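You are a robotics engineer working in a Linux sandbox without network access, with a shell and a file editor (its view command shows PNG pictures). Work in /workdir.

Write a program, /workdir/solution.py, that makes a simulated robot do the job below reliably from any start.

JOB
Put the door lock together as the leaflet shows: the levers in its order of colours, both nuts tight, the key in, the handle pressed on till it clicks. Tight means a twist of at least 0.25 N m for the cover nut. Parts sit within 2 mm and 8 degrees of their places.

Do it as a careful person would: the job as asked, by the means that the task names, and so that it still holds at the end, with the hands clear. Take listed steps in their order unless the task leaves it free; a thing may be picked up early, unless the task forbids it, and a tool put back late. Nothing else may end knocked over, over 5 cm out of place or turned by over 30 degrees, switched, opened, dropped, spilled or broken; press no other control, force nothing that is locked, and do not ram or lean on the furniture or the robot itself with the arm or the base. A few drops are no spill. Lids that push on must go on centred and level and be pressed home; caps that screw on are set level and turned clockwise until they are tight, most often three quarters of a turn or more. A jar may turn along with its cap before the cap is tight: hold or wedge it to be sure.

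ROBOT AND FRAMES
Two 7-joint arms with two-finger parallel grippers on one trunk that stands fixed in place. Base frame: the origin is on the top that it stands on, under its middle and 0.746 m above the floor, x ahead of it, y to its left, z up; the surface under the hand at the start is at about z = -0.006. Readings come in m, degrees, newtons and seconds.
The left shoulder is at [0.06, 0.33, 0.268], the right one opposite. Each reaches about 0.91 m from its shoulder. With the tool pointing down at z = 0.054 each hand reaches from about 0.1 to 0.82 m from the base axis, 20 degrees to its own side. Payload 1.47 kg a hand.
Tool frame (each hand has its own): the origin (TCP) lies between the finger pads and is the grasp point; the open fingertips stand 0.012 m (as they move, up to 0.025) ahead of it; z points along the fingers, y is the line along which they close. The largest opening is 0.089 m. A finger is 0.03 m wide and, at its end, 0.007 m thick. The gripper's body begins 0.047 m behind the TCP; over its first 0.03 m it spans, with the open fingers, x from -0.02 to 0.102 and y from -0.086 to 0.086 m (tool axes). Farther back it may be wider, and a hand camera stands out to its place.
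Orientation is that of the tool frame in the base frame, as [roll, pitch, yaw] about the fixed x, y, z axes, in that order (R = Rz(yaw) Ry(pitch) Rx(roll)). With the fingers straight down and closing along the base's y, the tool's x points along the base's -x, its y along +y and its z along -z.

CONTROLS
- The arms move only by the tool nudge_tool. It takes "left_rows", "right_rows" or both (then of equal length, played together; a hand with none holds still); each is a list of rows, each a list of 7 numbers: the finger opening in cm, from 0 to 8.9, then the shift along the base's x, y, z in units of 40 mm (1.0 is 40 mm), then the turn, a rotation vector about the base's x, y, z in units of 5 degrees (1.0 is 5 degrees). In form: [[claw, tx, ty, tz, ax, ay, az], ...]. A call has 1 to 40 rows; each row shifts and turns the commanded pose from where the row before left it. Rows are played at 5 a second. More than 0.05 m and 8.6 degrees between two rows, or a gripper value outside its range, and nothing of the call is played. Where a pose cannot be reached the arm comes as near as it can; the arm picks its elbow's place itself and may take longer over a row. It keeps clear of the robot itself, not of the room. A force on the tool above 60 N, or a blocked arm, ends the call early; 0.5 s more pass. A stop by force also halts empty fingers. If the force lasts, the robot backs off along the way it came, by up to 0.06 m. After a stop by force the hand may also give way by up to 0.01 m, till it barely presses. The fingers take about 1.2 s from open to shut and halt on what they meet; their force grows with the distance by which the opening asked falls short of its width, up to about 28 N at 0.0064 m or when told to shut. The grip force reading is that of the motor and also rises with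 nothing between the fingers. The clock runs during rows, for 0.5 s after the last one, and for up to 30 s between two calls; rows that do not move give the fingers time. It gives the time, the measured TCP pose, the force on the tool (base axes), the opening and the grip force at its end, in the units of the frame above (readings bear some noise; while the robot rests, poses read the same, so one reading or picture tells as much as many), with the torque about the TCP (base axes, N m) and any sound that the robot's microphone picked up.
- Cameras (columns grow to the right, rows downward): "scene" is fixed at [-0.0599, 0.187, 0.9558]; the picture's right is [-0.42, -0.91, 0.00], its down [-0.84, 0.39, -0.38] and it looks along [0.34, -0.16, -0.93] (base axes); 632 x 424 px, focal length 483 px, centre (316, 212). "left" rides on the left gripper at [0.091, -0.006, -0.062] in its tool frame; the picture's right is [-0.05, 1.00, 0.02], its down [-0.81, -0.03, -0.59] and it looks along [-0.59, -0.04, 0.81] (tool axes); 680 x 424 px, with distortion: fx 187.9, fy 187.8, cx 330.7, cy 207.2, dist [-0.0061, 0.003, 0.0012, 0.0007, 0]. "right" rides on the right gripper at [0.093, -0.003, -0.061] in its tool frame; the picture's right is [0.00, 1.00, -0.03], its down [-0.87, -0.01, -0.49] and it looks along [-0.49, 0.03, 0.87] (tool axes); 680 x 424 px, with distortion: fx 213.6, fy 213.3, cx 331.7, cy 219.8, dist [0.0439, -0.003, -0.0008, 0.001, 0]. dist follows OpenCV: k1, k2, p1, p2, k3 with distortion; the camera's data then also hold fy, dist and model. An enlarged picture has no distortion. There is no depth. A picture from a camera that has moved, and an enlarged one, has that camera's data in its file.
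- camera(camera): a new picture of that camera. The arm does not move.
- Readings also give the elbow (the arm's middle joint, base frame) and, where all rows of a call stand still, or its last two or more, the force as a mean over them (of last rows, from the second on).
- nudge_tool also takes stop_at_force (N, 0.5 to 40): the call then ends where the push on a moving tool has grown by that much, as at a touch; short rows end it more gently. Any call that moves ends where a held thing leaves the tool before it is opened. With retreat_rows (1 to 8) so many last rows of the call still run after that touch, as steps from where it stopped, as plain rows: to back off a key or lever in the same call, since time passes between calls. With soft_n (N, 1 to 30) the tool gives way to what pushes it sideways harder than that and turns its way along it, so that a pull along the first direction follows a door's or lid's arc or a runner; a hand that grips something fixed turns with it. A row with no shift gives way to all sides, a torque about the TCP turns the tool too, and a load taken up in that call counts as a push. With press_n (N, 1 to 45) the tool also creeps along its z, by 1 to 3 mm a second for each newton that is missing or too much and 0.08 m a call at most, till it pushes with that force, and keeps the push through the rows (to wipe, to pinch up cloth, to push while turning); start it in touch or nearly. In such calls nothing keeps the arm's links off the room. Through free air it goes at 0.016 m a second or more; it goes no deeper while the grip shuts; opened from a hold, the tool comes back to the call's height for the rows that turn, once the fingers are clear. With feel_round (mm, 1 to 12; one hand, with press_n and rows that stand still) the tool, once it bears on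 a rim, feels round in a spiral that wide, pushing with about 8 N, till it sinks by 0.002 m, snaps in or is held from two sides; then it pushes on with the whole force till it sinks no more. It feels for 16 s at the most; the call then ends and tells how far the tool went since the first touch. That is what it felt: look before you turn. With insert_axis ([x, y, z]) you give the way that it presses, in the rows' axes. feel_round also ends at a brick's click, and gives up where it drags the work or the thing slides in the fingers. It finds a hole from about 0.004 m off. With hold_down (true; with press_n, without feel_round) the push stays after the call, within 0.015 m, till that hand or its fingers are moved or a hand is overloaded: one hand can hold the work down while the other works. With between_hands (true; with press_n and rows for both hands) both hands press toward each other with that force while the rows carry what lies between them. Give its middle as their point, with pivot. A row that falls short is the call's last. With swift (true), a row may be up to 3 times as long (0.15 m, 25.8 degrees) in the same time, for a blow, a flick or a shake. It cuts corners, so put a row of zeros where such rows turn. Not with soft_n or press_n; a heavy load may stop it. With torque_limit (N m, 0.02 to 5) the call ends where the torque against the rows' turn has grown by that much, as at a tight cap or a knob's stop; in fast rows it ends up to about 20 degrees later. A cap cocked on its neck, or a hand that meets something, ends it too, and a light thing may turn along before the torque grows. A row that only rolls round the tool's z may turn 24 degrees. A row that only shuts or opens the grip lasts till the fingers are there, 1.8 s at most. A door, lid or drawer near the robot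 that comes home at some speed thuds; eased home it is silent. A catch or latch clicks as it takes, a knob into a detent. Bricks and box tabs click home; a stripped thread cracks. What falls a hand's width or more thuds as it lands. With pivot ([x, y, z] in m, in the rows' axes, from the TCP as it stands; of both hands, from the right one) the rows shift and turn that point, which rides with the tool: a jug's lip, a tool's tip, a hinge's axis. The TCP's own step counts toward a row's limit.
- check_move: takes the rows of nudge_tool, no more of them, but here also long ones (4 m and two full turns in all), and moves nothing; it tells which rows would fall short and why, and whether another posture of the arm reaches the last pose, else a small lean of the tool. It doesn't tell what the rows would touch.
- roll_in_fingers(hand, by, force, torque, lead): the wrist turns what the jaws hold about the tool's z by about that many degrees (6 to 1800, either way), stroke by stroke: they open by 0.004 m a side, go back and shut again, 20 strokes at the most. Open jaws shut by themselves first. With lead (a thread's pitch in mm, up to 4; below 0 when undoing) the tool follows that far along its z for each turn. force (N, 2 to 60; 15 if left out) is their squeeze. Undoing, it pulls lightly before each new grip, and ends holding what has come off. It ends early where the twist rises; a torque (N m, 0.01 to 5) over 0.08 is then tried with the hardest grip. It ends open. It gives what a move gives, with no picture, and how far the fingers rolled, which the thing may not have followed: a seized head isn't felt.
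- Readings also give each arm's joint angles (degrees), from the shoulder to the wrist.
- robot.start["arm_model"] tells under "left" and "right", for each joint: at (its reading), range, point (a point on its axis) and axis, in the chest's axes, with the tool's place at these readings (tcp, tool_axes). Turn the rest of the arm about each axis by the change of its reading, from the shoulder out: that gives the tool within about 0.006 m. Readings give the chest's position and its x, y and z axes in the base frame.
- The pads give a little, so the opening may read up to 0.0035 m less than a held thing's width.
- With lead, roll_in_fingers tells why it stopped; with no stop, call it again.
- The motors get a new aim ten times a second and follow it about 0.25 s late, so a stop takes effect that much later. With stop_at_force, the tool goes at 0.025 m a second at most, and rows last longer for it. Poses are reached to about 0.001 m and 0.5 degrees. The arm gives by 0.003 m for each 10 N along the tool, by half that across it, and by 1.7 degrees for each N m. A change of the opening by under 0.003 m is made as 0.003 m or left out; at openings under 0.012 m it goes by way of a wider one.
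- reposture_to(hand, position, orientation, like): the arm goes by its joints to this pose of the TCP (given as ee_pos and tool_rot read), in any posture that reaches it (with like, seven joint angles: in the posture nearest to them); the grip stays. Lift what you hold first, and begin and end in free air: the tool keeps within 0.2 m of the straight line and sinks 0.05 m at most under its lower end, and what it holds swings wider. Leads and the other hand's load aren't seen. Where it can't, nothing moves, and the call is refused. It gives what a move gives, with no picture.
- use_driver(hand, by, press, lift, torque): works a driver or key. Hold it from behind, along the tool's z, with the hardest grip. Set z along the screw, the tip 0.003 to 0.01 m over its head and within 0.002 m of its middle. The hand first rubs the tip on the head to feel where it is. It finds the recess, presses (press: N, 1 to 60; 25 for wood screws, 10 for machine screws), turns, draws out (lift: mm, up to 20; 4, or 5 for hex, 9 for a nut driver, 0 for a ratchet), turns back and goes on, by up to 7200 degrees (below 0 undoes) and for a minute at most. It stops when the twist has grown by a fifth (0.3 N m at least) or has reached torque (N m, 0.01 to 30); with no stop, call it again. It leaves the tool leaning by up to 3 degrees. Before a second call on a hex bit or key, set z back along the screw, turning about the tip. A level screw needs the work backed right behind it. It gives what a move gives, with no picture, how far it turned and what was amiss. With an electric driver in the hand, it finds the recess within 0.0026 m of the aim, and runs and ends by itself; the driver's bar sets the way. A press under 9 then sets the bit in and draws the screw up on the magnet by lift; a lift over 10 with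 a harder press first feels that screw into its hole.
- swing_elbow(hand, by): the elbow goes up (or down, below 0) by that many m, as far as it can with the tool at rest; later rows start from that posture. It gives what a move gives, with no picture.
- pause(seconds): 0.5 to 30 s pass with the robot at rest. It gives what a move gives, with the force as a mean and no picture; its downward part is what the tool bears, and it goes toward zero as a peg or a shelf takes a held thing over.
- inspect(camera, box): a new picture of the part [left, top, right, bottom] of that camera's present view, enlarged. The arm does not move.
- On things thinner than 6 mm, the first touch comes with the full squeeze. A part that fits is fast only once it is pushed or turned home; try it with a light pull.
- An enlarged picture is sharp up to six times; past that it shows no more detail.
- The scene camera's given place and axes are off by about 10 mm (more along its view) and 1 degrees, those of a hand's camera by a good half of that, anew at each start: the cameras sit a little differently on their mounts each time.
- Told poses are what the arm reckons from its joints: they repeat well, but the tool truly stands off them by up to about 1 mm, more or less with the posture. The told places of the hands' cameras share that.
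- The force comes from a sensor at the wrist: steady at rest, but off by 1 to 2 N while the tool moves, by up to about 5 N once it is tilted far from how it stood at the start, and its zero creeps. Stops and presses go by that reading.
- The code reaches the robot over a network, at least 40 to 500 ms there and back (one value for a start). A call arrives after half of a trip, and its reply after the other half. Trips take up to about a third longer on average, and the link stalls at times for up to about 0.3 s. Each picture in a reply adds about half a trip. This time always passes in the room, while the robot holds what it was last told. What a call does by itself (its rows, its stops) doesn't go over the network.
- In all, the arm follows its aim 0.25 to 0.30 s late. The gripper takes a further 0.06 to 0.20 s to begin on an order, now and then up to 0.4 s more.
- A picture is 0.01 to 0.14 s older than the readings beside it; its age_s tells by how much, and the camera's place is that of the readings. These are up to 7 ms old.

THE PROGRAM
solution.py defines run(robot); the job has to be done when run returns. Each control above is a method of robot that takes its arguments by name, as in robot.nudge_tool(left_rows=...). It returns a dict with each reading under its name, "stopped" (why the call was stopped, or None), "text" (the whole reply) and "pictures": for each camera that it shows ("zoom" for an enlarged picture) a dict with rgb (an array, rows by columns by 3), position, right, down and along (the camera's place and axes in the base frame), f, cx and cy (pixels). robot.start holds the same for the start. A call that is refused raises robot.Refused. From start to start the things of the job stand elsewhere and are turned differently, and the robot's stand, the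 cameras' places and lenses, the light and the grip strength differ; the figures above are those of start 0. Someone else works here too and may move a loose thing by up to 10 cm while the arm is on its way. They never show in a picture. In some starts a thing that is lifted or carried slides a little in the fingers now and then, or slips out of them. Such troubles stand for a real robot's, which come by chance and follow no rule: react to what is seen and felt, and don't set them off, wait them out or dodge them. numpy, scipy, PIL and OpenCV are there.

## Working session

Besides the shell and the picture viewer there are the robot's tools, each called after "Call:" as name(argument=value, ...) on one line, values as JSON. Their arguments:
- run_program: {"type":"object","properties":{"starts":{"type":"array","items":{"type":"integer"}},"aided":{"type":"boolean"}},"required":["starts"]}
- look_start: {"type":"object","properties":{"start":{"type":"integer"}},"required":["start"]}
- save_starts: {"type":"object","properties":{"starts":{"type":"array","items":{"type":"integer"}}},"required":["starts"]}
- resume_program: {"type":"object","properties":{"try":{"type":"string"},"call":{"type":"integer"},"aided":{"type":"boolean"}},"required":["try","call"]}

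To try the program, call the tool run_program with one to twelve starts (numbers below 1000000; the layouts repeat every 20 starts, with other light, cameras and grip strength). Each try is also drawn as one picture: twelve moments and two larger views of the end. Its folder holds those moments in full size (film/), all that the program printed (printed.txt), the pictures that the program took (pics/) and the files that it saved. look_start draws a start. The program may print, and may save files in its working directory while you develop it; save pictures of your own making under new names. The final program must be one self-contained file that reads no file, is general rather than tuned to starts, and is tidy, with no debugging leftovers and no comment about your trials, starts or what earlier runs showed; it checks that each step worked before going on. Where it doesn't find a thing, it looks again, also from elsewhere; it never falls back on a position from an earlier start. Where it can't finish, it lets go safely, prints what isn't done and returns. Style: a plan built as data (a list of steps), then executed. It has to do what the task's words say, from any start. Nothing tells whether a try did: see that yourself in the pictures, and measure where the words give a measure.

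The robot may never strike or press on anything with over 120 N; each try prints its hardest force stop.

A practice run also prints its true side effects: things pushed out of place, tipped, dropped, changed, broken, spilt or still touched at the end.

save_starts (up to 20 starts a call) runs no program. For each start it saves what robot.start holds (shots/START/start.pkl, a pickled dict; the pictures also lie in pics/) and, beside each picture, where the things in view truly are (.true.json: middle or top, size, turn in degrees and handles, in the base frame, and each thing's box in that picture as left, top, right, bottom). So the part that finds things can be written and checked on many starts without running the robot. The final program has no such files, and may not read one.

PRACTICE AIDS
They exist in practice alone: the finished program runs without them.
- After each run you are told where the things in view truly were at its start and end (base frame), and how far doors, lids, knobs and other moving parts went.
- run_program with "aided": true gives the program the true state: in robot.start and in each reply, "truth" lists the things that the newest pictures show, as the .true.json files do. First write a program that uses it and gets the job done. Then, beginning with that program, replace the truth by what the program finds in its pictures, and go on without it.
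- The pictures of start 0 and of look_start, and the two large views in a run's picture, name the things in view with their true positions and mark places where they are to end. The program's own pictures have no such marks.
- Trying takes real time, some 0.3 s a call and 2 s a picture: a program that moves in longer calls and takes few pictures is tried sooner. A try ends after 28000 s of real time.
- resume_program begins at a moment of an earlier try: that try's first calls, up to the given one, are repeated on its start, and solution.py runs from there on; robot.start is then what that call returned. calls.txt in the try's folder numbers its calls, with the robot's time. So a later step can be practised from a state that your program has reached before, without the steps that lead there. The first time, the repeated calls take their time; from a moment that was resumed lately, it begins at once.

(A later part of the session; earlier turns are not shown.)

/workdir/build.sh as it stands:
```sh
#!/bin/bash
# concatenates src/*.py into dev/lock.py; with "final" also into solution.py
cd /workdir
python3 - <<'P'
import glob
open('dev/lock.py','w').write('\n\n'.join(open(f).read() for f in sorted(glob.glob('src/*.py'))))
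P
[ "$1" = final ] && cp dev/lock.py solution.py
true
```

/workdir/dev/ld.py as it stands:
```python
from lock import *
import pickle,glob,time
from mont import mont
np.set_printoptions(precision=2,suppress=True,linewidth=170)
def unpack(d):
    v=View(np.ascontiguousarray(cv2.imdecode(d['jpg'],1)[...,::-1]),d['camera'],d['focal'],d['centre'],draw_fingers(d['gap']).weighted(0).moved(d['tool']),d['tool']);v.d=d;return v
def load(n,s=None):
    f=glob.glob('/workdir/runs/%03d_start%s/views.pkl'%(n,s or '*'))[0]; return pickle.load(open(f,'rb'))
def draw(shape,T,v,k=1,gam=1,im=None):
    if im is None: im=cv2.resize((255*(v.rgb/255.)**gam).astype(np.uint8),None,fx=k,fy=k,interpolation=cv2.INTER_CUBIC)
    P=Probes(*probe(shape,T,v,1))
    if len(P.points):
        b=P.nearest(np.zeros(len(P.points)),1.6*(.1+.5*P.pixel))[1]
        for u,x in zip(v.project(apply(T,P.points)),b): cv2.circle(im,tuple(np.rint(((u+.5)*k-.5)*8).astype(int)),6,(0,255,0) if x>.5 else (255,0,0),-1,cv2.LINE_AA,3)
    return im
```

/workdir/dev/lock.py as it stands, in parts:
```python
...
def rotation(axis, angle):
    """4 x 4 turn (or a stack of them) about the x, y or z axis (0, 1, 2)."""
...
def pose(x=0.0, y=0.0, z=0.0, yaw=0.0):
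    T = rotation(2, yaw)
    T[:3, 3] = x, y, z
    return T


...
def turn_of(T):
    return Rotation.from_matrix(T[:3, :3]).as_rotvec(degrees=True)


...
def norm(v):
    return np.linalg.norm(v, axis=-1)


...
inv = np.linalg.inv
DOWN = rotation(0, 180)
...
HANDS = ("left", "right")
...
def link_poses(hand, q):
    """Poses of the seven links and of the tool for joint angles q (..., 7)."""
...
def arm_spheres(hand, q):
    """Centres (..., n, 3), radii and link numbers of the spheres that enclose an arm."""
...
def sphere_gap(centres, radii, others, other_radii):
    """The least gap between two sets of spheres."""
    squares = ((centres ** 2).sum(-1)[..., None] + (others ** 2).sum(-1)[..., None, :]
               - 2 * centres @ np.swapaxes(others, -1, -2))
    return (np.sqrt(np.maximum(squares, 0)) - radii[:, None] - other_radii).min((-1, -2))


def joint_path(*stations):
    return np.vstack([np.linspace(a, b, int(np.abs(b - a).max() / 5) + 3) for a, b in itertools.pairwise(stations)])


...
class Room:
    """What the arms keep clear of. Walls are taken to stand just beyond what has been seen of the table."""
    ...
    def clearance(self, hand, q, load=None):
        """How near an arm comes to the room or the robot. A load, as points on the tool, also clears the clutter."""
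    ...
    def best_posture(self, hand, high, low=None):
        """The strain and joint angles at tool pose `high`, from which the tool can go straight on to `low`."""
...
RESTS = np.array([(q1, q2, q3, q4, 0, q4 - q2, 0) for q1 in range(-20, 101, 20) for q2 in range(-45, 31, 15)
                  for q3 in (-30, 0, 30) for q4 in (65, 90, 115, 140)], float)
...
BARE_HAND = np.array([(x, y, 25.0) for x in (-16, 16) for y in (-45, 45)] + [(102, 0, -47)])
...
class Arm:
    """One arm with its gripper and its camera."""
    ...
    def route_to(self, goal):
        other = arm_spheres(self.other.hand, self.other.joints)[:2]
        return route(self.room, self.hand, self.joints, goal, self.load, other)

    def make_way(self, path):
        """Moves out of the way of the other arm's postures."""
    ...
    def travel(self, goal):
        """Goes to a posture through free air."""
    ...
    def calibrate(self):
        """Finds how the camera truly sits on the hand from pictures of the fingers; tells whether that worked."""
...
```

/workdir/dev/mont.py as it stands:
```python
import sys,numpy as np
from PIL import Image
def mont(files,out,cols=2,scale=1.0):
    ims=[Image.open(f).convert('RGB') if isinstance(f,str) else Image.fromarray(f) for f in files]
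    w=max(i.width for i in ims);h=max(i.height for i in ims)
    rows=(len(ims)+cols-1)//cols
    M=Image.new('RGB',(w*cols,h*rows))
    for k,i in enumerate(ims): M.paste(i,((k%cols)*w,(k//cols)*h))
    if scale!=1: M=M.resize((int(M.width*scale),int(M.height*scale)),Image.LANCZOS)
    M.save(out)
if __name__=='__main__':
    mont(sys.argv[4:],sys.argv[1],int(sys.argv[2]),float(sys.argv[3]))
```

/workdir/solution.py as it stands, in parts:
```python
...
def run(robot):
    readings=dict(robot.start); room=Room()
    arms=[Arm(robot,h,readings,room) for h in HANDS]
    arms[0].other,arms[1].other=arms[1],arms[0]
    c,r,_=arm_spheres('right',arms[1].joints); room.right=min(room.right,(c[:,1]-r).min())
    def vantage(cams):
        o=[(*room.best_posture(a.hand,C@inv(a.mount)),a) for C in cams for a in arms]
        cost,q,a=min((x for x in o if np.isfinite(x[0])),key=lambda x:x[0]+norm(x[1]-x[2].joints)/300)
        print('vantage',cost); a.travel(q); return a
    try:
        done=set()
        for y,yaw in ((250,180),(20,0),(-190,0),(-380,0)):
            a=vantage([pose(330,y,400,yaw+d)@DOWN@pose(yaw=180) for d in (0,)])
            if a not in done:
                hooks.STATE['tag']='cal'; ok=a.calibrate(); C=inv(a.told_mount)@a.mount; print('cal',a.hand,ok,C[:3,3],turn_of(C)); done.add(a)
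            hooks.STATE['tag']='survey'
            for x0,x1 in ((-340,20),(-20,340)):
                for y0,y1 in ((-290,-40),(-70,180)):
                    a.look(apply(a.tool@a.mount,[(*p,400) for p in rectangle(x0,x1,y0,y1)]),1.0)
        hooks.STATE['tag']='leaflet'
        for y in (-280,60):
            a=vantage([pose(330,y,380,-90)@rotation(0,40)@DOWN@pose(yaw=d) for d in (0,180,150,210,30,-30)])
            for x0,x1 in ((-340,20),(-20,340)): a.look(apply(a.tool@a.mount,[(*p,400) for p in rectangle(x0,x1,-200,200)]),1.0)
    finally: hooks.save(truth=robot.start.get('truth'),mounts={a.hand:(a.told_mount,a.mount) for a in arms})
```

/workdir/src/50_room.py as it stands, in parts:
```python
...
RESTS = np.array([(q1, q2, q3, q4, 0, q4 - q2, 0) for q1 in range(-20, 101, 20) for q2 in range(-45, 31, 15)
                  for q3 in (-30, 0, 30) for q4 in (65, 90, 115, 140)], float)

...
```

View /workdir/dev/a.png

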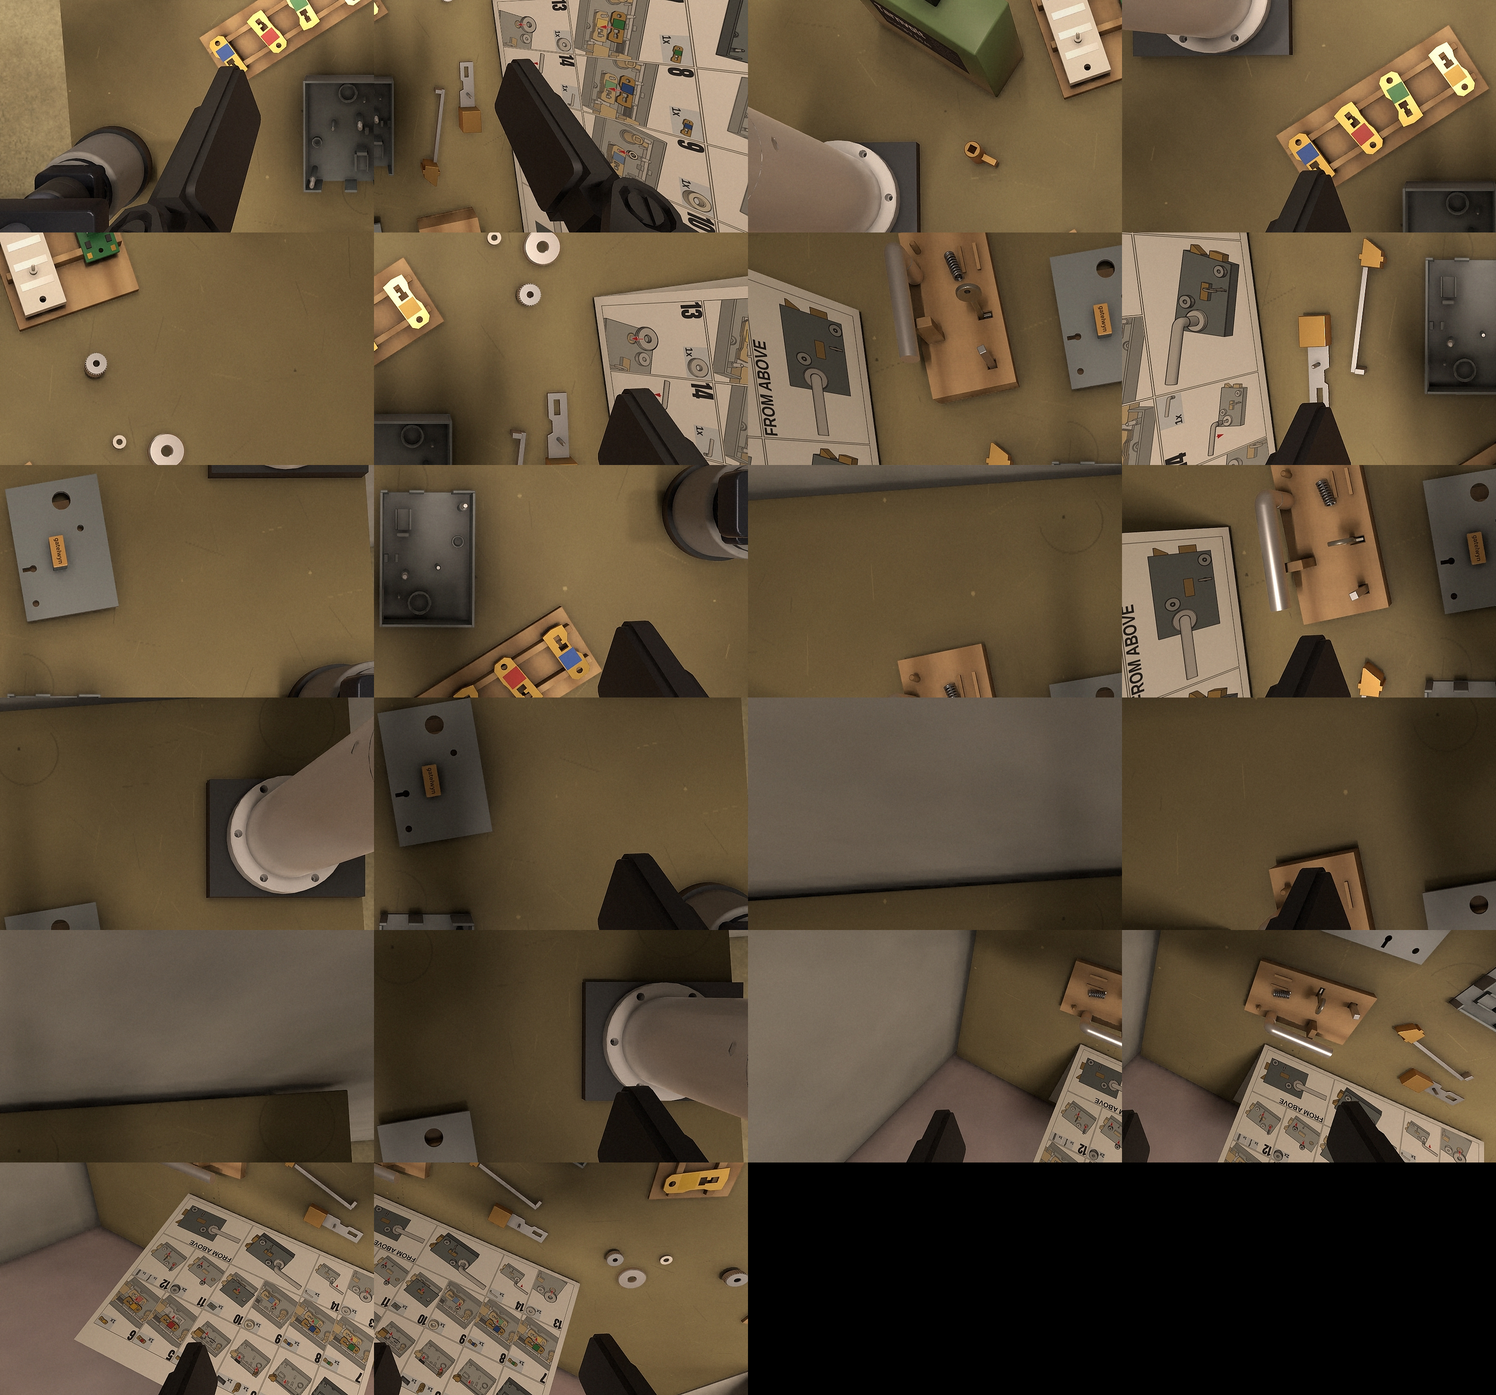

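View /workdir/runs/006_start25/film.png

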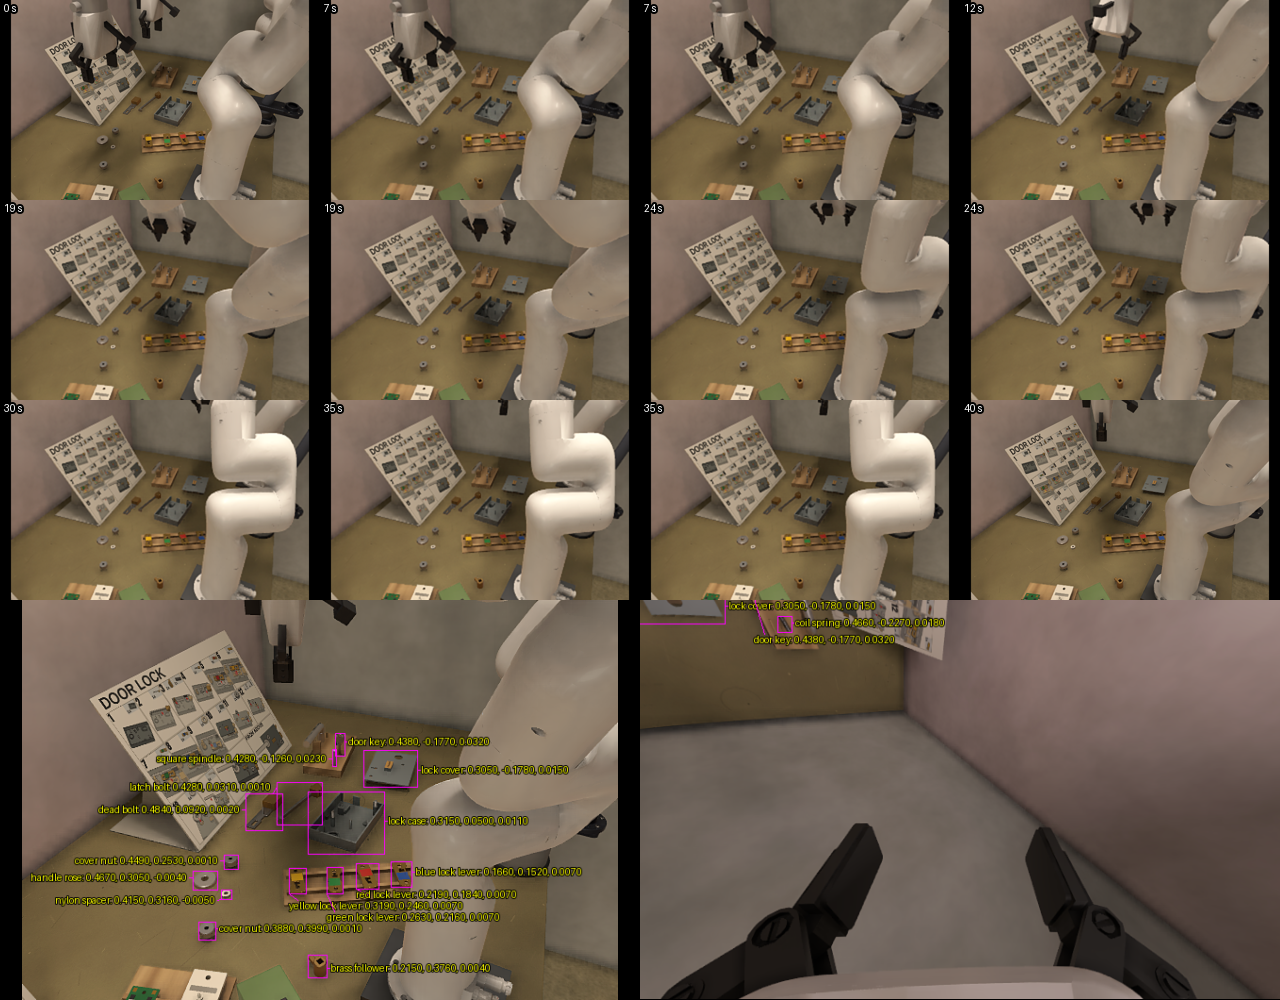

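```bash
cd /workdir && python3 - <<'P'
s=open('solution.py').read()
s=s.replace("for C in cams for a in arms]","for C in cams for a in arms[:1]]").replace("rotation(0,40)","rotation(0,55)").replace("(-280,60)","(-260,60)")
s=s.replace("    finally:","""        hooks.STATE['tag']='cal'; a=arms[1]; ok=a.calibrate(); C=inv(a.told_mount)@a.mount; print('cal',a.hand,ok,C[:3,3],turn_of(C))
    finally:""").replace("print('vantage',cost); ","").replace("    try:\n","    hooks.STATE['verbose']=False\n    try:\n")
open('solution.py','w').write(s)
s=open('src/50_room.py').read()
s=s.replace("for q4 in (65, 90, 115, 140)], float)","for q4 in (65, 90, 115, 140) if q2 + q4 >= 60], float)")
open('src/50_room.py','w').write(s)
P
./build.sh
```

```text
(no output)
```

Call:
run_program(starts=[21,22,23,24,26,27,28,29,30], aided=true)

```text
start 21: the program ran to its end; ended at 29 s after 34 calls; force stops 0; side effects: none; picture: runs/007_start21/film.png
truly, at the start (base frame, m): lock case middle [0.3, 0.01, 0.012], turned -106.0 degrees; red lock lever middle [0.323, 0.159, 0.008], turned -100.0 degrees; yellow lock lever middle [0.272, 0.17, 0.008], turned -103.0 degrees; green lock lever middle [0.432, 0.132, 0.008], turned -103.0 degrees; blue lock lever middle [0.373, 0.147, 0.008], turned -105.0 degrees; latch bolt middle [0.458, -0.082, 0.002], turned 88.0 degrees; dead bolt middle [0.389, -0.059, 0.002], turned 83.0 degrees; brass follower middle [0.17, 0.148, 0.004], turned -108.0 degrees; nylon spacer middle [0.327, 0.227, -0.005], turned -83.0 degrees; handle rose middle [0.355, 0.271, -0.004], turned -92.0 degrees; lock cover middle [0.206, -0.293, 0.014], turned 4.0 degrees; square spindle middle [0.359, -0.192, 0.024], turned 170.0 degrees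; door key middle [0.362, -0.245, 0.032], turned -92.0 degrees; coil spring middle [0.386, -0.298, 0.019], turned 92.0 degrees; cover nut middle [0.46, 0.239, 0.002], turned 116.0 degrees; cover nut middle [0.553, 0.122, 0.002], turned 79.0 degrees
truly, at the end (base frame, m): lock case middle [0.3, 0.01, 0.012], turned -106.0 degrees; red lock lever middle [0.323, 0.159, 0.008], turned -100.0 degrees; yellow lock lever middle [0.272, 0.17, 0.008], turned -103.0 degrees; green lock lever middle [0.432, 0.132, 0.008], turned -103.0 degrees; blue lock lever middle [0.373, 0.147, 0.008], turned -105.0 degrees; latch bolt middle [0.458, -0.082, 0.002], turned 88.0 degrees; dead bolt middle [0.389, -0.059, 0.002], turned 83.0 degrees; brass follower middle [0.17, 0.148, 0.004], turned -108.0 degrees; nylon spacer middle [0.327, 0.227, -0.005], turned -83.0 degrees; handle rose middle [0.355, 0.271, -0.004], turned -92.0 degrees; lock cover middle [0.206, -0.293, 0.014], turned 4.0 degrees; square spindle middle [0.359, -0.192, 0.024], turned 170.0 degrees; door key middle [0.362, -0.245, 0.032], turned -92.0 degrees; coil spring middle [0.386, -0.298, 0.019], turned 92.0 degrees; cover nut middle [0.46, 0.239, 0.002], turned 116.0 degrees; cover nut middle [0.553, 0.122, 0.002], turned 79.0 degrees
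cal left True [ 3.86 -0.33 -2.34] [ 0.04 -0.36  0.15]
cal right True [ 3.53 -2.62  0.36] [ 0.18 -0.15  0.32]

start 22: the program ran to its end; ended at 26 s after 33 calls; force stops 0; side effects: none; picture: runs/007_start22/film.png
truly, at the start (base frame, m): lock case middle [0.248, -0.436, 0.02], turned -108.0 degrees; red lock lever middle [0.251, -0.197, 0.017], turned 102.0 degrees; yellow lock lever middle [0.372, -0.221, 0.017], turned 69.0 degrees; green lock lever middle [0.309, -0.21, 0.017], turned 79.0 degrees; blue lock lever middle [0.191, -0.193, 0.017], turned 78.0 degrees; latch bolt middle [0.345, -0.453, 0.009], turned -107.0 degrees; dead bolt middle [0.425, -0.469, 0.01], turned -92.0 degrees; brass follower middle [0.428, -0.271, 0.012], turned 164.0 degrees; nylon spacer middle [0.282, -0.133, 0.002], turned -109.0 degrees; handle rose middle [0.334, -0.116, 0.004], turned -85.0 degrees; lock cover middle [0.176, -0.666, 0.023], turned 49.0 degrees; square spindle middle [0.38, -0.597, 0.032], turned 85.0 degrees; door key middle [0.377, -0.65, 0.04], turned -93.0 degrees; coil spring middle [0.373, -0.713, 0.027], turned -93.0 degrees; cover nut middle [0.409, -0.128, 0.009], turned 138.0 degrees; cover nut middle [0.203, -0.067, 0.009], turned 115.0 degrees
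truly, at the end (base frame, m): lock case middle [0.248, -0.436, 0.02], turned -108.0 degrees; red lock lever middle [0.251, -0.197, 0.017], turned 102.0 degrees; yellow lock lever middle [0.372, -0.221, 0.017], turned 69.0 degrees; green lock lever middle [0.309, -0.21, 0.017], turned 79.0 degrees; blue lock lever middle [0.191, -0.193, 0.017], turned 78.0 degrees; latch bolt middle [0.345, -0.453, 0.009], turned -107.0 degrees; dead bolt middle [0.425, -0.469, 0.01], turned -92.0 degrees; brass follower middle [0.428, -0.271, 0.012], turned 164.0 degrees; nylon spacer middle [0.282, -0.133, 0.002], turned -109.0 degrees; handle rose middle [0.334, -0.116, 0.004], turned -85.0 degrees; lock cover middle [0.176, -0.666, 0.023], turned 49.0 degrees; square spindle middle [0.38, -0.597, 0.032], turned 85.0 degrees; door key middle [0.377, -0.65, 0.04], turned -93.0 degrees; coil spring middle [0.373, -0.713, 0.027], turned -93.0 degrees; cover nut middle [0.409, -0.128, 0.009], turned 138.0 degrees; cover nut middle [0.203, -0.067, 0.009], turned 115.0 degrees
cal left True [-0.38 -2.76 -7.81] [0.2  0.14 0.04]
cal right True [ 4.08  1.38 -1.08] [0.39 0.28 0.18]

start 23: the program crashed; ended at 37 s after 33 calls; force stops 0; side effects: none; picture: runs/007_start23/film.png
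truly, at the start (base frame, m): lock case middle [0.287, 0.021, 0.019], turned -106.0 degrees; red lock lever middle [0.245, 0.171, 0.016], turned -85.0 degrees; yellow lock lever middle [0.362, 0.173, 0.016], turned -77.0 degrees; green lock lever middle [0.311, 0.171, 0.016], turned 84.0 degrees; blue lock lever middle [0.425, 0.175, 0.016], turned 79.0 degrees; latch bolt middle [0.384, 0.026, 0.009], turned -94.0 degrees; dead bolt middle [0.464, 0.042, 0.009], turned -80.0 degrees; brass follower middle [0.216, 0.301, 0.012], turned -81.0 degrees; nylon spacer middle [0.327, 0.271, 0.002], turned -84.0 degrees; handle rose middle [0.324, 0.34, 0.003], turned -129.0 degrees; lock cover middle [0.16, -0.185, 0.021], turned -160.0 degrees; square spindle middle [0.366, -0.187, 0.031], turned -26.0 degrees; door key middle [0.354, -0.239, 0.04], turned -103.0 degrees; coil spring middle [0.326, -0.291, 0.026], turned 73.0 degrees; cover nut middle [0.48, 0.323, 0.009], turned 88.0 degrees; cover nut middle [0.499, 0.191, 0.009], turned 98.0 degrees
truly, at the end (base frame, m): lock case middle [0.287, 0.021, 0.019], turned -106.0 degrees; red lock lever middle [0.245, 0.171, 0.016], turned -85.0 degrees; yellow lock lever middle [0.362, 0.173, 0.016], turned -77.0 degrees; green lock lever middle [0.311, 0.171, 0.016], turned 84.0 degrees; blue lock lever middle [0.425, 0.175, 0.016], turned 79.0 degrees; latch bolt middle [0.384, 0.026, 0.009], turned -94.0 degrees; dead bolt middle [0.464, 0.042, 0.009], turned -80.0 degrees; brass follower middle [0.216, 0.301, 0.012], turned -81.0 degrees; nylon spacer middle [0.327, 0.271, 0.002], turned -84.0 degrees; handle rose middle [0.324, 0.34, 0.003], turned -129.0 degrees; lock cover middle [0.16, -0.185, 0.021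], turned -160.0 degrees; square spindle middle [0.366, -0.187, 0.031], turned -26.0 degrees; door key middle [0.354, -0.239, 0.04], turned -103.0 degrees; coil spring middle [0.326, -0.291, 0.026], turned 73.0 degrees; cover nut middle [0.48, 0.323, 0.009], turned 88.0 degrees; cover nut middle [0.499, 0.191, 0.009], turned 98.0 degrees
cal left True [-5.59 -1.43  2.18] [ 0.45 -0.12  0.5 ]
Traceback (most recent call last):
  File "/workdir/dev/lock.py", line 713, in call
    reply = getattr(self.robot, control)(**arguments)
Refused: it found no way there; nothing moved

The above exception was the direct cause of the following exception:

Traceback (most recent call last):
  File "solution.py", line 26, in run
    a=vantage([pose(330,y,380,-90)@rotation(0,55)@DOWN@pose(yaw=d) for d in (0,180,150,210,30,-30)])
  File "solution.py", line 12, in vantage
    a.travel(q); return a
    ~~~~~~~~^^^
  File "/workdir/dev/lock.py", line 772, in travel
    self.other.make_way(joint_path(self.joints, *stations))
    ~~~~~~~~~~~~~~~~~~~^^^^^^^^^^^^^^^^^^^^^^^^^^^^^^^^^^^^
  File "/workdir/dev/lock.py", line 766, in make_way
    self.follow(next(filter(None, routes), ()))
    ~~~~~~~~~~~^^^^^^^^^^^^^^^^^^^^^^^^^^^^^^^^
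  File "/workdir/dev/lock.py", line 744, in follow
    reply = self.call("reposture_to", hand=self.hand, position=(T[:3, 3] / 1000).tolist(),
  File "/workdir/dev/hooks.py", line 18, in call
    r=_call(self,control,**a)
  File "/workdir/dev/lock.py", line 715, in call
    raise Setback(f"the robot refused {control}: {refusal}") from refusal
lock.Setback: the robot refused reposture_to: it found no way there; nothing moved

start 24: the program crashed; ended at 17 s after 17 calls; force stops 0; side effects: none; picture: runs/007_start24/film.png
truly, at the start (base frame, m): lock case middle [0.308, 0.005, 0.015], turned -86.0 degrees; red lock lever middle [0.215, 0.238, 0.011], turned 103.0 degrees; yellow lock lever middle [0.326, 0.211, 0.011], turned 74.0 degrees; green lock lever middle [0.372, 0.197, 0.011], turned -100.0 degrees; blue lock lever middle [0.269, 0.226, 0.011], turned 68.0 degrees; latch bolt middle [0.526, 0.11, 0.004], turned -87.0 degrees; dead bolt middle [0.451, 0.006, 0.005], turned -92.0 degrees; brass follower middle [0.462, 0.209, 0.007], turned 15.0 degrees; nylon spacer middle [0.268, 0.323, -0.003], turned -93.0 degrees; handle rose middle [0.36, 0.38, -0.002], turned -85.0 degrees; lock cover middle [0.189, -0.193, 0.016], turned 153.0 degrees; square spindle middle [0.447, -0.136, 0.027], turned -99.0 degrees; door key middle [0.44, -0.189, 0.036], turned -97.0 degrees; coil spring middle [0.418, -0.235, 0.022], turned 74.0 degrees; cover nut middle [0.179, 0.336, 0.004], turned 96.0 degrees; cover nut middle [0.518, 0.269, 0.004], turned 84.0 degrees
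truly, at the end (base frame, m): lock case middle [0.308, 0.005, 0.015], turned -86.0 degrees; red lock lever middle [0.215, 0.238, 0.011], turned 103.0 degrees; yellow lock lever middle [0.326, 0.211, 0.011], turned 74.0 degrees; green lock lever middle [0.372, 0.197, 0.011], turned -100.0 degrees; blue lock lever middle [0.269, 0.226, 0.011], turned 68.0 degrees; latch bolt middle [0.526, 0.11, 0.004], turned -87.0 degrees; dead bolt middle [0.451, 0.006, 0.005], turned -92.0 degrees; brass follower middle [0.462, 0.209, 0.007], turned 15.0 degrees; nylon spacer middle [0.268, 0.323, -0.003], turned -93.0 degrees; handle rose middle [0.36, 0.38, -0.002], turned -85.0 degrees; lock cover middle [0.189, -0.193, 0.016], turned 153.0 degrees; square spindle middle [0.447, -0.136, 0.027], turned -99.0 degrees; door key middle [0.44, -0.189, 0.036], turned -97.0 degrees; coil spring middle [0.418, -0.235, 0.022], turned 74.0 degrees; cover nut middle [0.179, 0.336, 0.004], turned 96.0 degrees; cover nut middle [0.518, 0.269, 0.004], turned 84.0 degrees
cal left True [ -1.7    2.19 -13.01] [-0.16  0.17  0.39]
Traceback (most recent call last):
  File "/workdir/dev/lock.py", line 713, in call
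    reply = getattr(self.robot, control)(**arguments)
Refused: it found no way there; nothing moved

The above exception was the direct cause of the following exception:

Traceback (most recent call last):
  File "solution.py", line 17, in run
    a=vantage([pose(330,y,400,yaw+d)@DOWN@pose(yaw=180) for d in (0,)])
  File "solution.py", line 12, in vantage
    a.travel(q); return a
    ~~~~~~~~^^^
  File "/workdir/dev/lock.py", line 772, in travel
    self.other.make_way(joint_path(self.joints, *stations))
    ~~~~~~~~~~~~~~~~~~~^^^^^^^^^^^^^^^^^^^^^^^^^^^^^^^^^^^^
  File "/workdir/dev/lock.py", line 766, in make_way
    self.follow(next(filter(None, routes), ()))
    ~~~~~~~~~~~^^^^^^^^^^^^^^^^^^^^^^^^^^^^^^^^
  File "/workdir/dev/lock.py", line 744, in follow
    reply = self.call("reposture_to", hand=self.hand, position=(T[:3, 3] / 1000).tolist(),
  File "/workdir/dev/hooks.py", line 18, in call
    r=_call(self,control,**a)
  File "/workdir/dev/lock.py", line 715, in call
    raise Setback(f"the robot refused {control}: {refusal}") from refusal
lock.Setback: the robot refused reposture_to: it found no way there; nothing moved

start 26: the program ran to its end; ended at 36 s after 37 calls; force stops 0; side effects: none; picture: runs/007_start26/film.png
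truly, at the start (base frame, m): lock case middle [0.242, -0.024, 0.015], turned -77.0 degrees; red lock lever middle [0.195, 0.169, 0.012], turned -84.0 degrees; yellow lock lever middle [0.245, 0.181, 0.012], turned -77.0 degrees; green lock lever middle [0.355, 0.206, 0.012], turned -77.0 degrees; blue lock lever middle [0.298, 0.193, 0.012], turned -85.0 degrees; latch bolt middle [0.387, -0.03, 0.005], turned -93.0 degrees; dead bolt middle [0.45, 0.063, 0.005], turned -68.0 degrees; brass follower middle [0.485, 0.198, 0.008], turned 168.0 degrees; handle rose middle [0.358, 0.303, -0.001], turned -46.0 degrees; lock cover middle [0.193, -0.219, 0.018], turned 97.0 degrees; square spindle middle [0.37, -0.167, 0.027], turned -3.0 degrees; door key middle [0.356, -0.217, 0.035], turned -106.0 degrees; coil spring middle [0.326, -0.261, 0.022], turned 69.0 degrees; cover nut middle [0.472, 0.309, 0.005], turned 105.0 degrees; cover nut middle [0.25, 0.341, 0.005], turned 90.0 degrees; door handle middle [0.382, -0.27, 0.044], turned -121.0 degrees
truly, at the end (base frame, m): lock case middle [0.242, -0.024, 0.015], turned -77.0 degrees; green lock lever middle [0.355, 0.206, 0.012], turned -77.0 degrees; blue lock lever middle [0.298, 0.193, 0.012], turned -85.0 degrees; latch bolt middle [0.387, -0.03, 0.005], turned -93.0 degrees; dead bolt middle [0.45, 0.063, 0.005], turned -68.0 degrees; brass follower middle [0.485, 0.198, 0.008], turned 168.0 degrees; handle rose middle [0.358, 0.303, -0.001], turned -46.0 degrees; lock cover middle [0.193, -0.219, 0.018], turned 97.0 degrees; cover nut middle [0.472, 0.309, 0.005], turned 105.0 degrees; door handle middle [0.382, -0.27, 0.044], turned -121.0 degrees; door lock leaflet middle [0.614, -0.012, 0.134],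 turned -95.0 degrees; lever rest middle [0.274, 0.187, 0.003], turned -77.0 degrees
cal left True [ 1.17  1.14 -5.04] [-0.   -0.28  0.38]
cal right True [-0.04  0.82  8.6 ] [-0.   -0.33 -0.04]

start 27: the program ran to its end; ended at 31 s after 33 calls; force stops 0; side effects: none; picture: runs/007_start27/film.png
truly, at the start (base frame, m): lock case middle [0.252, -0.338, 0.019], turned -88.0 degrees; red lock lever middle [0.145, -0.125, 0.017], turned 74.0 degrees; yellow lock lever middle [0.263, -0.157, 0.017], turned -86.0 degrees; green lock lever middle [0.205, -0.143, 0.017], turned 60.0 degrees; blue lock lever middle [0.312, -0.173, 0.017], turned -115.0 degrees; latch bolt middle [0.36, -0.276, 0.009], turned -97.0 degrees; dead bolt middle [0.424, -0.308, 0.009], turned -86.0 degrees; brass follower middle [0.109, -0.043, 0.012], turned -113.0 degrees; nylon spacer middle [0.316, -0.027, 0.002], turned -61.0 degrees; handle rose middle [0.336, 0.016, 0.003], turned -94.0 degrees; lock cover middle [0.194, -0.572, 0.022], turned 30.0 degrees; square spindle middle [0.404, -0.46, 0.031], turned 69.0 degrees; door key middle [0.397, -0.513, 0.04], turned -98.0 degrees; coil spring middle [0.388, -0.575, 0.026], turned 82.0 degrees; cover nut middle [0.47, 0.006, 0.009], turned 117.0 degrees; cover nut middle [0.413, -0.054, 0.009], turned 84.0 degrees
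truly, at the end (base frame, m): lock case middle [0.252, -0.338, 0.019], turned -88.0 degrees; red lock lever middle [0.145, -0.125, 0.017], turned 74.0 degrees; yellow lock lever middle [0.263, -0.157, 0.017], turned -86.0 degrees; green lock lever middle [0.205, -0.143, 0.017], turned 60.0 degrees; blue lock lever middle [0.312, -0.173, 0.017], turned -115.0 degrees; latch bolt middle [0.36, -0.276, 0.009], turned -97.0 degrees; dead bolt middle [0.424, -0.308, 0.009], turned -86.0 degrees; brass follower middle [0.109, -0.043, 0.012], turned -113.0 degrees; nylon spacer middle [0.316, -0.027, 0.002], turned -61.0 degrees; handle rose middle [0.336, 0.016, 0.003], turned -94.0 degrees; lock cover middle [0.194, -0.572, 0.022], turned 30.0 degrees; square spindle middle [0.404, -0.46, 0.031], turned 69.0 degrees; door key middle [0.397, -0.513, 0.04], turned -98.0 degrees; coil spring middle [0.388, -0.575, 0.026], turned 82.0 degrees; cover nut middle [0.47, 0.006, 0.009], turned 117.0 degrees; cover nut middle [0.413, -0.054, 0.009], turned 84.0 degrees
cal left True [ -3.7   -0.86 -13.16] [0.24 0.08 0.86]
cal right True [ 3.2   6.95 -0.62] [-0.19  0.17  0.55]

start 28: the program ran to its end; ended at 26 s after 33 calls; force stops 0; side effects: none; picture: runs/007_start28/film.png
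truly, at the start (base frame, m): lock case middle [0.226, -0.285, 0.017], turned -81.0 degrees; red lock lever middle [0.19, -0.149, 0.013], turned -80.0 degrees; yellow lock lever middle [0.364, -0.116, 0.013], turned -73.0 degrees; green lock lever middle [0.247, -0.136, 0.013], turned -78.0 degrees; blue lock lever middle [0.308, -0.125, 0.013], turned -77.0 degrees; latch bolt middle [0.451, -0.316, 0.006], turned 59.0 degrees; dead bolt middle [0.358, -0.313, 0.006], turned 109.0 degrees; brass follower middle [0.255, 0.015, 0.009], turned -81.0 degrees; nylon spacer middle [0.268, -0.022, -0.001], turned -123.0 degrees; handle rose middle [0.33, 0.039, 0.0], turned -83.0 degrees; lock cover middle [0.099, -0.497, 0.019], turned 117.0 degrees; square spindle middle [0.365, -0.518, 0.029], turned 156.0 degrees; door key middle [0.354, -0.572, 0.038], turned -106.0 degrees; coil spring middle [0.342, -0.636, 0.024], turned 79.0 degrees; cover nut middle [0.492, -0.027, 0.006], turned 109.0 degrees; cover nut middle [0.483, -0.163, 0.006], turned 115.0 degrees
truly, at the end (base frame, m): lock case middle [0.226, -0.285, 0.017], turned -81.0 degrees; red lock lever middle [0.19, -0.149, 0.013], turned -80.0 degrees; yellow lock lever middle [0.364, -0.116, 0.013], turned -73.0 degrees; green lock lever middle [0.247, -0.136, 0.013], turned -78.0 degrees; blue lock lever middle [0.308, -0.125, 0.013], turned -77.0 degrees; latch bolt middle [0.451, -0.316, 0.006], turned 59.0 degrees; dead bolt middle [0.358, -0.313, 0.006], turned 109.0 degrees; brass follower middle [0.255, 0.015, 0.009], turned -81.0 degrees; nylon spacer middle [0.268, -0.022, -0.001], turned -123.0 degrees; handle rose middle [0.33, 0.039, 0.0], turned -83.0 degrees; lock cover middle [0.099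, -0.497, 0.019], turned 117.0 degrees; square spindle middle [0.365, -0.518, 0.029], turned 156.0 degrees; door key middle [0.354, -0.572, 0.038], turned -106.0 degrees; coil spring middle [0.342, -0.636, 0.024], turned 79.0 degrees; cover nut middle [0.492, -0.027, 0.006], turned 109.0 degrees; cover nut middle [0.483, -0.163, 0.006], turned 115.0 degrees
cal left True [-3.22  4.39  4.44] [-0.25  0.4   0.28]
cal right True [ 3.43 -1.49 -6.84] [0.25 0.29 0.44]

start 29: the program ran to its end; ended at 44 s after 36 calls; force stops 0; side effects: none; picture: runs/007_start29/film.png
truly, at the start (base frame, m): lock case middle [0.243, 0.034, 0.02], turned -94.0 degrees; red lock lever middle [0.32, 0.191, 0.016], turned 80.0 degrees; yellow lock lever middle [0.38, 0.183, 0.016], turned -92.0 degrees; green lock lever middle [0.198, 0.21, 0.016], turned 99.0 degrees; blue lock lever middle [0.262, 0.196, 0.016], turned 65.0 degrees; latch bolt middle [0.485, -0.045, 0.01], turned 98.0 degrees; dead bolt middle [0.365, 0.048, 0.01], turned 127.0 degrees; brass follower middle [0.23, 0.282, 0.012], turned -78.0 degrees; nylon spacer middle [0.401, 0.298, 0.003], turned -69.0 degrees; handle rose middle [0.455, 0.23, 0.004], turned -89.0 degrees; lock cover middle [0.207, -0.155, 0.022], turned 74.0 degrees; square spindle middle [0.392, -0.209, 0.032], turned -29.0 degrees; door key middle [0.378, -0.26, 0.04], turned -119.0 degrees; coil spring middle [0.341, -0.334, 0.027], turned -94.0 degrees; cover nut middle [0.537, 0.158, 0.01], turned 71.0 degrees; cover nut middle [0.481, 0.138, 0.01], turned 97.0 degrees
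truly, at the end (base frame, m): lock case middle [0.243, 0.034, 0.02], turned -94.0 degrees; red lock lever middle [0.32, 0.191, 0.016], turned 80.0 degrees; yellow lock lever middle [0.38, 0.183, 0.016], turned -92.0 degrees; green lock lever middle [0.198, 0.21, 0.016], turned 99.0 degrees; blue lock lever middle [0.262, 0.196, 0.016], turned 65.0 degrees; latch bolt middle [0.485, -0.045, 0.01], turned 98.0 degrees; dead bolt middle [0.365, 0.048, 0.01], turned 127.0 degrees; brass follower middle [0.23, 0.282, 0.012], turned -78.0 degrees; nylon spacer middle [0.401, 0.298, 0.003], turned -69.0 degrees; handle rose middle [0.455, 0.23, 0.004], turned -89.0 degrees; lock cover middle [0.207, -0.155, 0.022], turned 74.0 degrees; square spindle middle [0.392, -0.209, 0.032], turned -29.0 degrees; door key middle [0.378, -0.26, 0.04], turned -119.0 degrees; coil spring middle [0.341, -0.334, 0.027], turned -94.0 degrees; cover nut middle [0.537, 0.158, 0.01], turned 71.0 degrees; cover nut middle [0.481, 0.138, 0.01], turned 97.0 degrees
cal left True [  7.94  -4.1  -10.25] [-0.3  -0.18  0.55]
cal right True [ 0.64 -1.34 14.  ] [ 0.13 -0.54  0.  ]

start 30: the program crashed; ended at 17 s after 16 calls; force stops 0; side effects: none; picture: runs/007_start30/film.png
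truly, at the start (base frame, m): lock case middle [0.24, -0.035, 0.013], turned -115.0 degrees; red lock lever middle [0.218, 0.132, 0.008], turned -87.0 degrees; yellow lock lever middle [0.38, 0.123, 0.008], turned 96.0 degrees; green lock lever middle [0.271, 0.129, 0.008], turned -100.0 degrees; blue lock lever middle [0.328, 0.125, 0.008], turned -83.0 degrees; latch bolt middle [0.365, -0.104, 0.003], turned -107.0 degrees; dead bolt middle [0.452, 0.02, 0.003], turned -92.0 degrees; brass follower middle [0.121, 0.197, 0.005], turned -110.0 degrees; nylon spacer middle [0.285, 0.232, -0.004], turned -68.0 degrees; handle rose middle [0.392, 0.245, -0.003], turned -135.0 degrees; lock cover middle [0.255, -0.243, 0.016], turned 85.0 degrees; square spindle middle [0.348, -0.231, 0.025], turned 71.0 degrees; door key middle [0.343, -0.285, 0.034], turned -96.0 degrees; coil spring middle [0.333, -0.366, 0.02], turned 76.0 degrees; cover nut middle [0.401, 0.306, 0.003], turned 80.0 degrees; cover nut middle [0.452, 0.13, 0.003], turned 99.0 degrees
truly, at the end (base frame, m): lock case middle [0.24, -0.035, 0.013], turned -115.0 degrees; red lock lever middle [0.218, 0.132, 0.008], turned -87.0 degrees; yellow lock lever middle [0.38, 0.123, 0.008], turned 96.0 degrees; green lock lever middle [0.271, 0.129, 0.008], turned -100.0 degrees; blue lock lever middle [0.328, 0.125, 0.008], turned -83.0 degrees; latch bolt middle [0.365, -0.104, 0.003], turned -107.0 degrees; dead bolt middle [0.452, 0.02, 0.003], turned -92.0 degrees; nylon spacer middle [0.285, 0.232, -0.004], turned -68.0 degrees; handle rose middle [0.392, 0.245, -0.003], turned -135.0 degrees; lock cover middle [0.255, -0.243, 0.016], turned 85.0 degrees; square spindle middle [0.348, -0.231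, 0.025], turned 71.0 degrees; door key middle [0.343, -0.285, 0.034], turned -96.0 degrees; coil spring middle [0.333, -0.366, 0.02], turned 76.0 degrees; cover nut middle [0.401, 0.306, 0.003], turned 80.0 degrees; cover nut middle [0.452, 0.13, 0.003], turned 99.0 degrees; door handle middle [0.379, -0.322, 0.043], turned -105.0 degrees
cal left True [-5.19 -3.93 -9.01] [ 0.15 -0.15  0.35]
Traceback (most recent call last):
  File "/workdir/dev/lock.py", line 713, in call
    reply = getattr(self.robot, control)(**arguments)
Refused: it found no way there; nothing moved

The above exception was the direct cause of the following exception:

Traceback (most recent call last):
  File "solution.py", line 17, in run
    a=vantage([pose(330,y,400,yaw+d)@DOWN@pose(yaw=180) for d in (0,)])
  File "solution.py", line 12, in vantage
    a.travel(q); return a
    ~~~~~~~~^^^
  File "/workdir/dev/lock.py", line 772, in travel
    self.other.make_way(joint_path(self.joints, *stations))
    ~~~~~~~~~~~~~~~~~~~^^^^^^^^^^^^^^^^^^^^^^^^^^^^^^^^^^^^
  File "/workdir/dev/lock.py", line 766, in make_way
    self.follow(next(filter(None, routes), ()))
    ~~~~~~~~~~~^^^^^^^^^^^^^^^^^^^^^^^^^^^^^^^^
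  File "/workdir/dev/lock.py", line 744, in follow
    reply = self.call("reposture_to", hand=self.hand, position=(T[:3, 3] / 1000).tolist(),
  File "/workdir/dev/hooks.py", line 18, in call
    r=_call(self,control,**a)
  File "/workdir/dev/lock.py", line 715, in call
    raise Setback(f"the robot refused {control}: {refusal}") from refusal
lock.Setback: the robot refused reposture_to: it found no way there; nothing moved
```

```bash
cd /workdir/dev; export OMP_NUM_THREADS=1; tail -n 3 ../runs/007_start24/calls.txt | cut -c1-400; cat > t3.py <<'P'
from ld import *
import lock
for s in (23,24,30):
    D=load(7,s);q=D['views'][-1]['q'];print(s,q)
    room=Room();M=D['mounts']['left'][1]
    st=pickle.load(open(f'../shots/{s-20}/start.pkl','rb'));c,r,_=arm_spheres('right',st['right_joint angles']); room.right=min(room.right,(c[:,1]-r).min())
    C=[pose(330,60,380,-90)@rotation(0,55)@DOWN@pose(yaw=d) for d in (0,180,150,210,30,-30)] if s==23 else [pose(330,-190,400,0)@DOWN@pose(yaw=180)]
    g=min((room.best_posture('left',c@inv(M)) for c in C),key=lambda x:x[0]+(norm(x[1]-q['left'])/300 if x[1] is not None else 0))[1]
    class A(Arm):
        def __init__(s,h): s.hand=h;s.room=room;s.load=BARE_HAND
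        joints=property(lambda s:q[s.hand])
        def follow(s,st):
            print(s.hand,st); P=joint_path(s.joints,*st); print(link_poses(s.hand,P)[-1][::3,:3,3].T,room.clearance(s.hand,P[::3]),sphere_gap(*arm_spheres(s.hand,P[::3])[:2],*arm_spheres(s.other.hand,s.other.joints)[:2]));q[s.hand]=st[-1]
    a,b=A('left'),A('right');a.other,b.other=b,a;b.make_way(joint_path(a.joints,g))
P
python3 t3.py
```

```text
14 16.8 s inspect
15 16.9 s inspect
16 17.1 s inspect
23 {'left': array([-65.9,  16.9,   6.4,  86.2,  15.2,  49.9,  87.7]), 'right': array([ 55.3,   0.1,   4.8,  64.8,  -0.3,  65.3, -89.1])}
right [array([ 60. ,   0. , -30. ,  65. ,   0. ,  65. , -89.1])]
[[343.99 434.42 510.59]
 [161.73  97.03  15.83]
 [675.13 675.3  675.47]] [74.59 57.52 39.06] [66.73 63.6  78.74]
24 {'left': array([-46.7, -36.5,  10.3, 145.5, -19.1,  52.7,  56.1]), 'right': array([-16.8, -29.1,  27.8, 115. ,   0.4, 144.9, -88.1])}
right [array([  0. ,   0. ,  30. ,  65. ,   0. ,  65. , -88.1])]
[[ 158.29  243.2   330.94  412.45  480.38  530.04]
 [-277.48 -258.33 -221.79 -172.93 -119.66  -71.19]
 [ 426.82  420.2   435.24  473.82  535.01  614.96]] [61.82 51.8  44.54 40.17 38.78 40.37] [185.97 142.35 113.71 125.24 178.1  211.27]
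30 {'left': array([-49.1, -34. ,  16.3, 143.7, -26.3,  55.3,  72.4]), 'right': array([  66.2,  -20.2,  -38.2,  124.6,  -13. ,   72. , -146.1])}
right [array([  20.  ,  -15.  ,    0.  ,  115.  ,    0.  ,  130.  , -118.05]), array([  0., -45.,   0., 115.,   0., 160., -90.])]
[[ 427.2   386.78  341.36  294.09  248.46  216.62  151.78   73.19]
 [-178.18 -210.62 -236.02 -253.91 -264.52 -280.62 -313.82 -329.42]
 [ 276.17  285.5   300.57  322.67  352.72  385.22  438.19  476.29]] [-10.44   0.04  12.45  25.89  39.47  37.98  31.32  41.02] [132.68 144.42 155.62 166.8  178.42 200.31 254.29 305.48]
```

```bash
cd /workdir && cp solution.py dev/survey_data.py && cat > solution.py <<'P'
import sys; sys.path.insert(0,'/workdir/dev')
from lock import *
import hooks,time
def run(robot):
    readings=dict(robot.pause(seconds=.5)); room=Room()
    arms=[Arm(robot,h,readings,room) for h in HANDS]
    arms[0].other,arms[1].other=arms[1],arms[0]
    a=arms[1];hooks.STATE['verbose']=False
    def go(q):
        q=np.array(q,float);q0=a.joints;P=joint_path(q0,q)
        info='cl %.0f ot %.0f'%(room.clearance('right',P).min(),sphere_gap(*arm_spheres('right',P)[:2],*arm_spheres('left',arms[0].joints)[:2]).min())
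        t=time.time();t0=readings['time_s']
        try: a.follow([q]); print('ok ',q.round(),(a.joints-q).round()[[0,2,4]],info,'%.1f %.1f'%(time.time()-t,readings['time_s']-t0))
        except Setback as e: print('REF',q.round(),info,'%.1f'%(time.time()-t),str(e)[30:60])
    go([20,-15,0,115,0,130,-118]);go([50,-18,-25,120,-8,90,-136]);go([20,-15,0,115,0,130,-118]);go([0,-45,0,115,0,160,-90])
    arms[0].travel(np.array([-10,-20,0,110,0,90,90.]))
    rng=np.random.default_rng(0);n=0
    while n<22:
        q=RESTS[rng.integers(len(RESTS))]+[0,0,0,0,0,0,-90]
        r=a.route_to(q)
        if room.clearance('right',q)>15 and r and len(r)==1: go(q);n+=1
P
```

```text
(no output)
```

Call:
resume_program(try="007_start30", call=16)

```text
refused: call: 1 to 15 in that try
```

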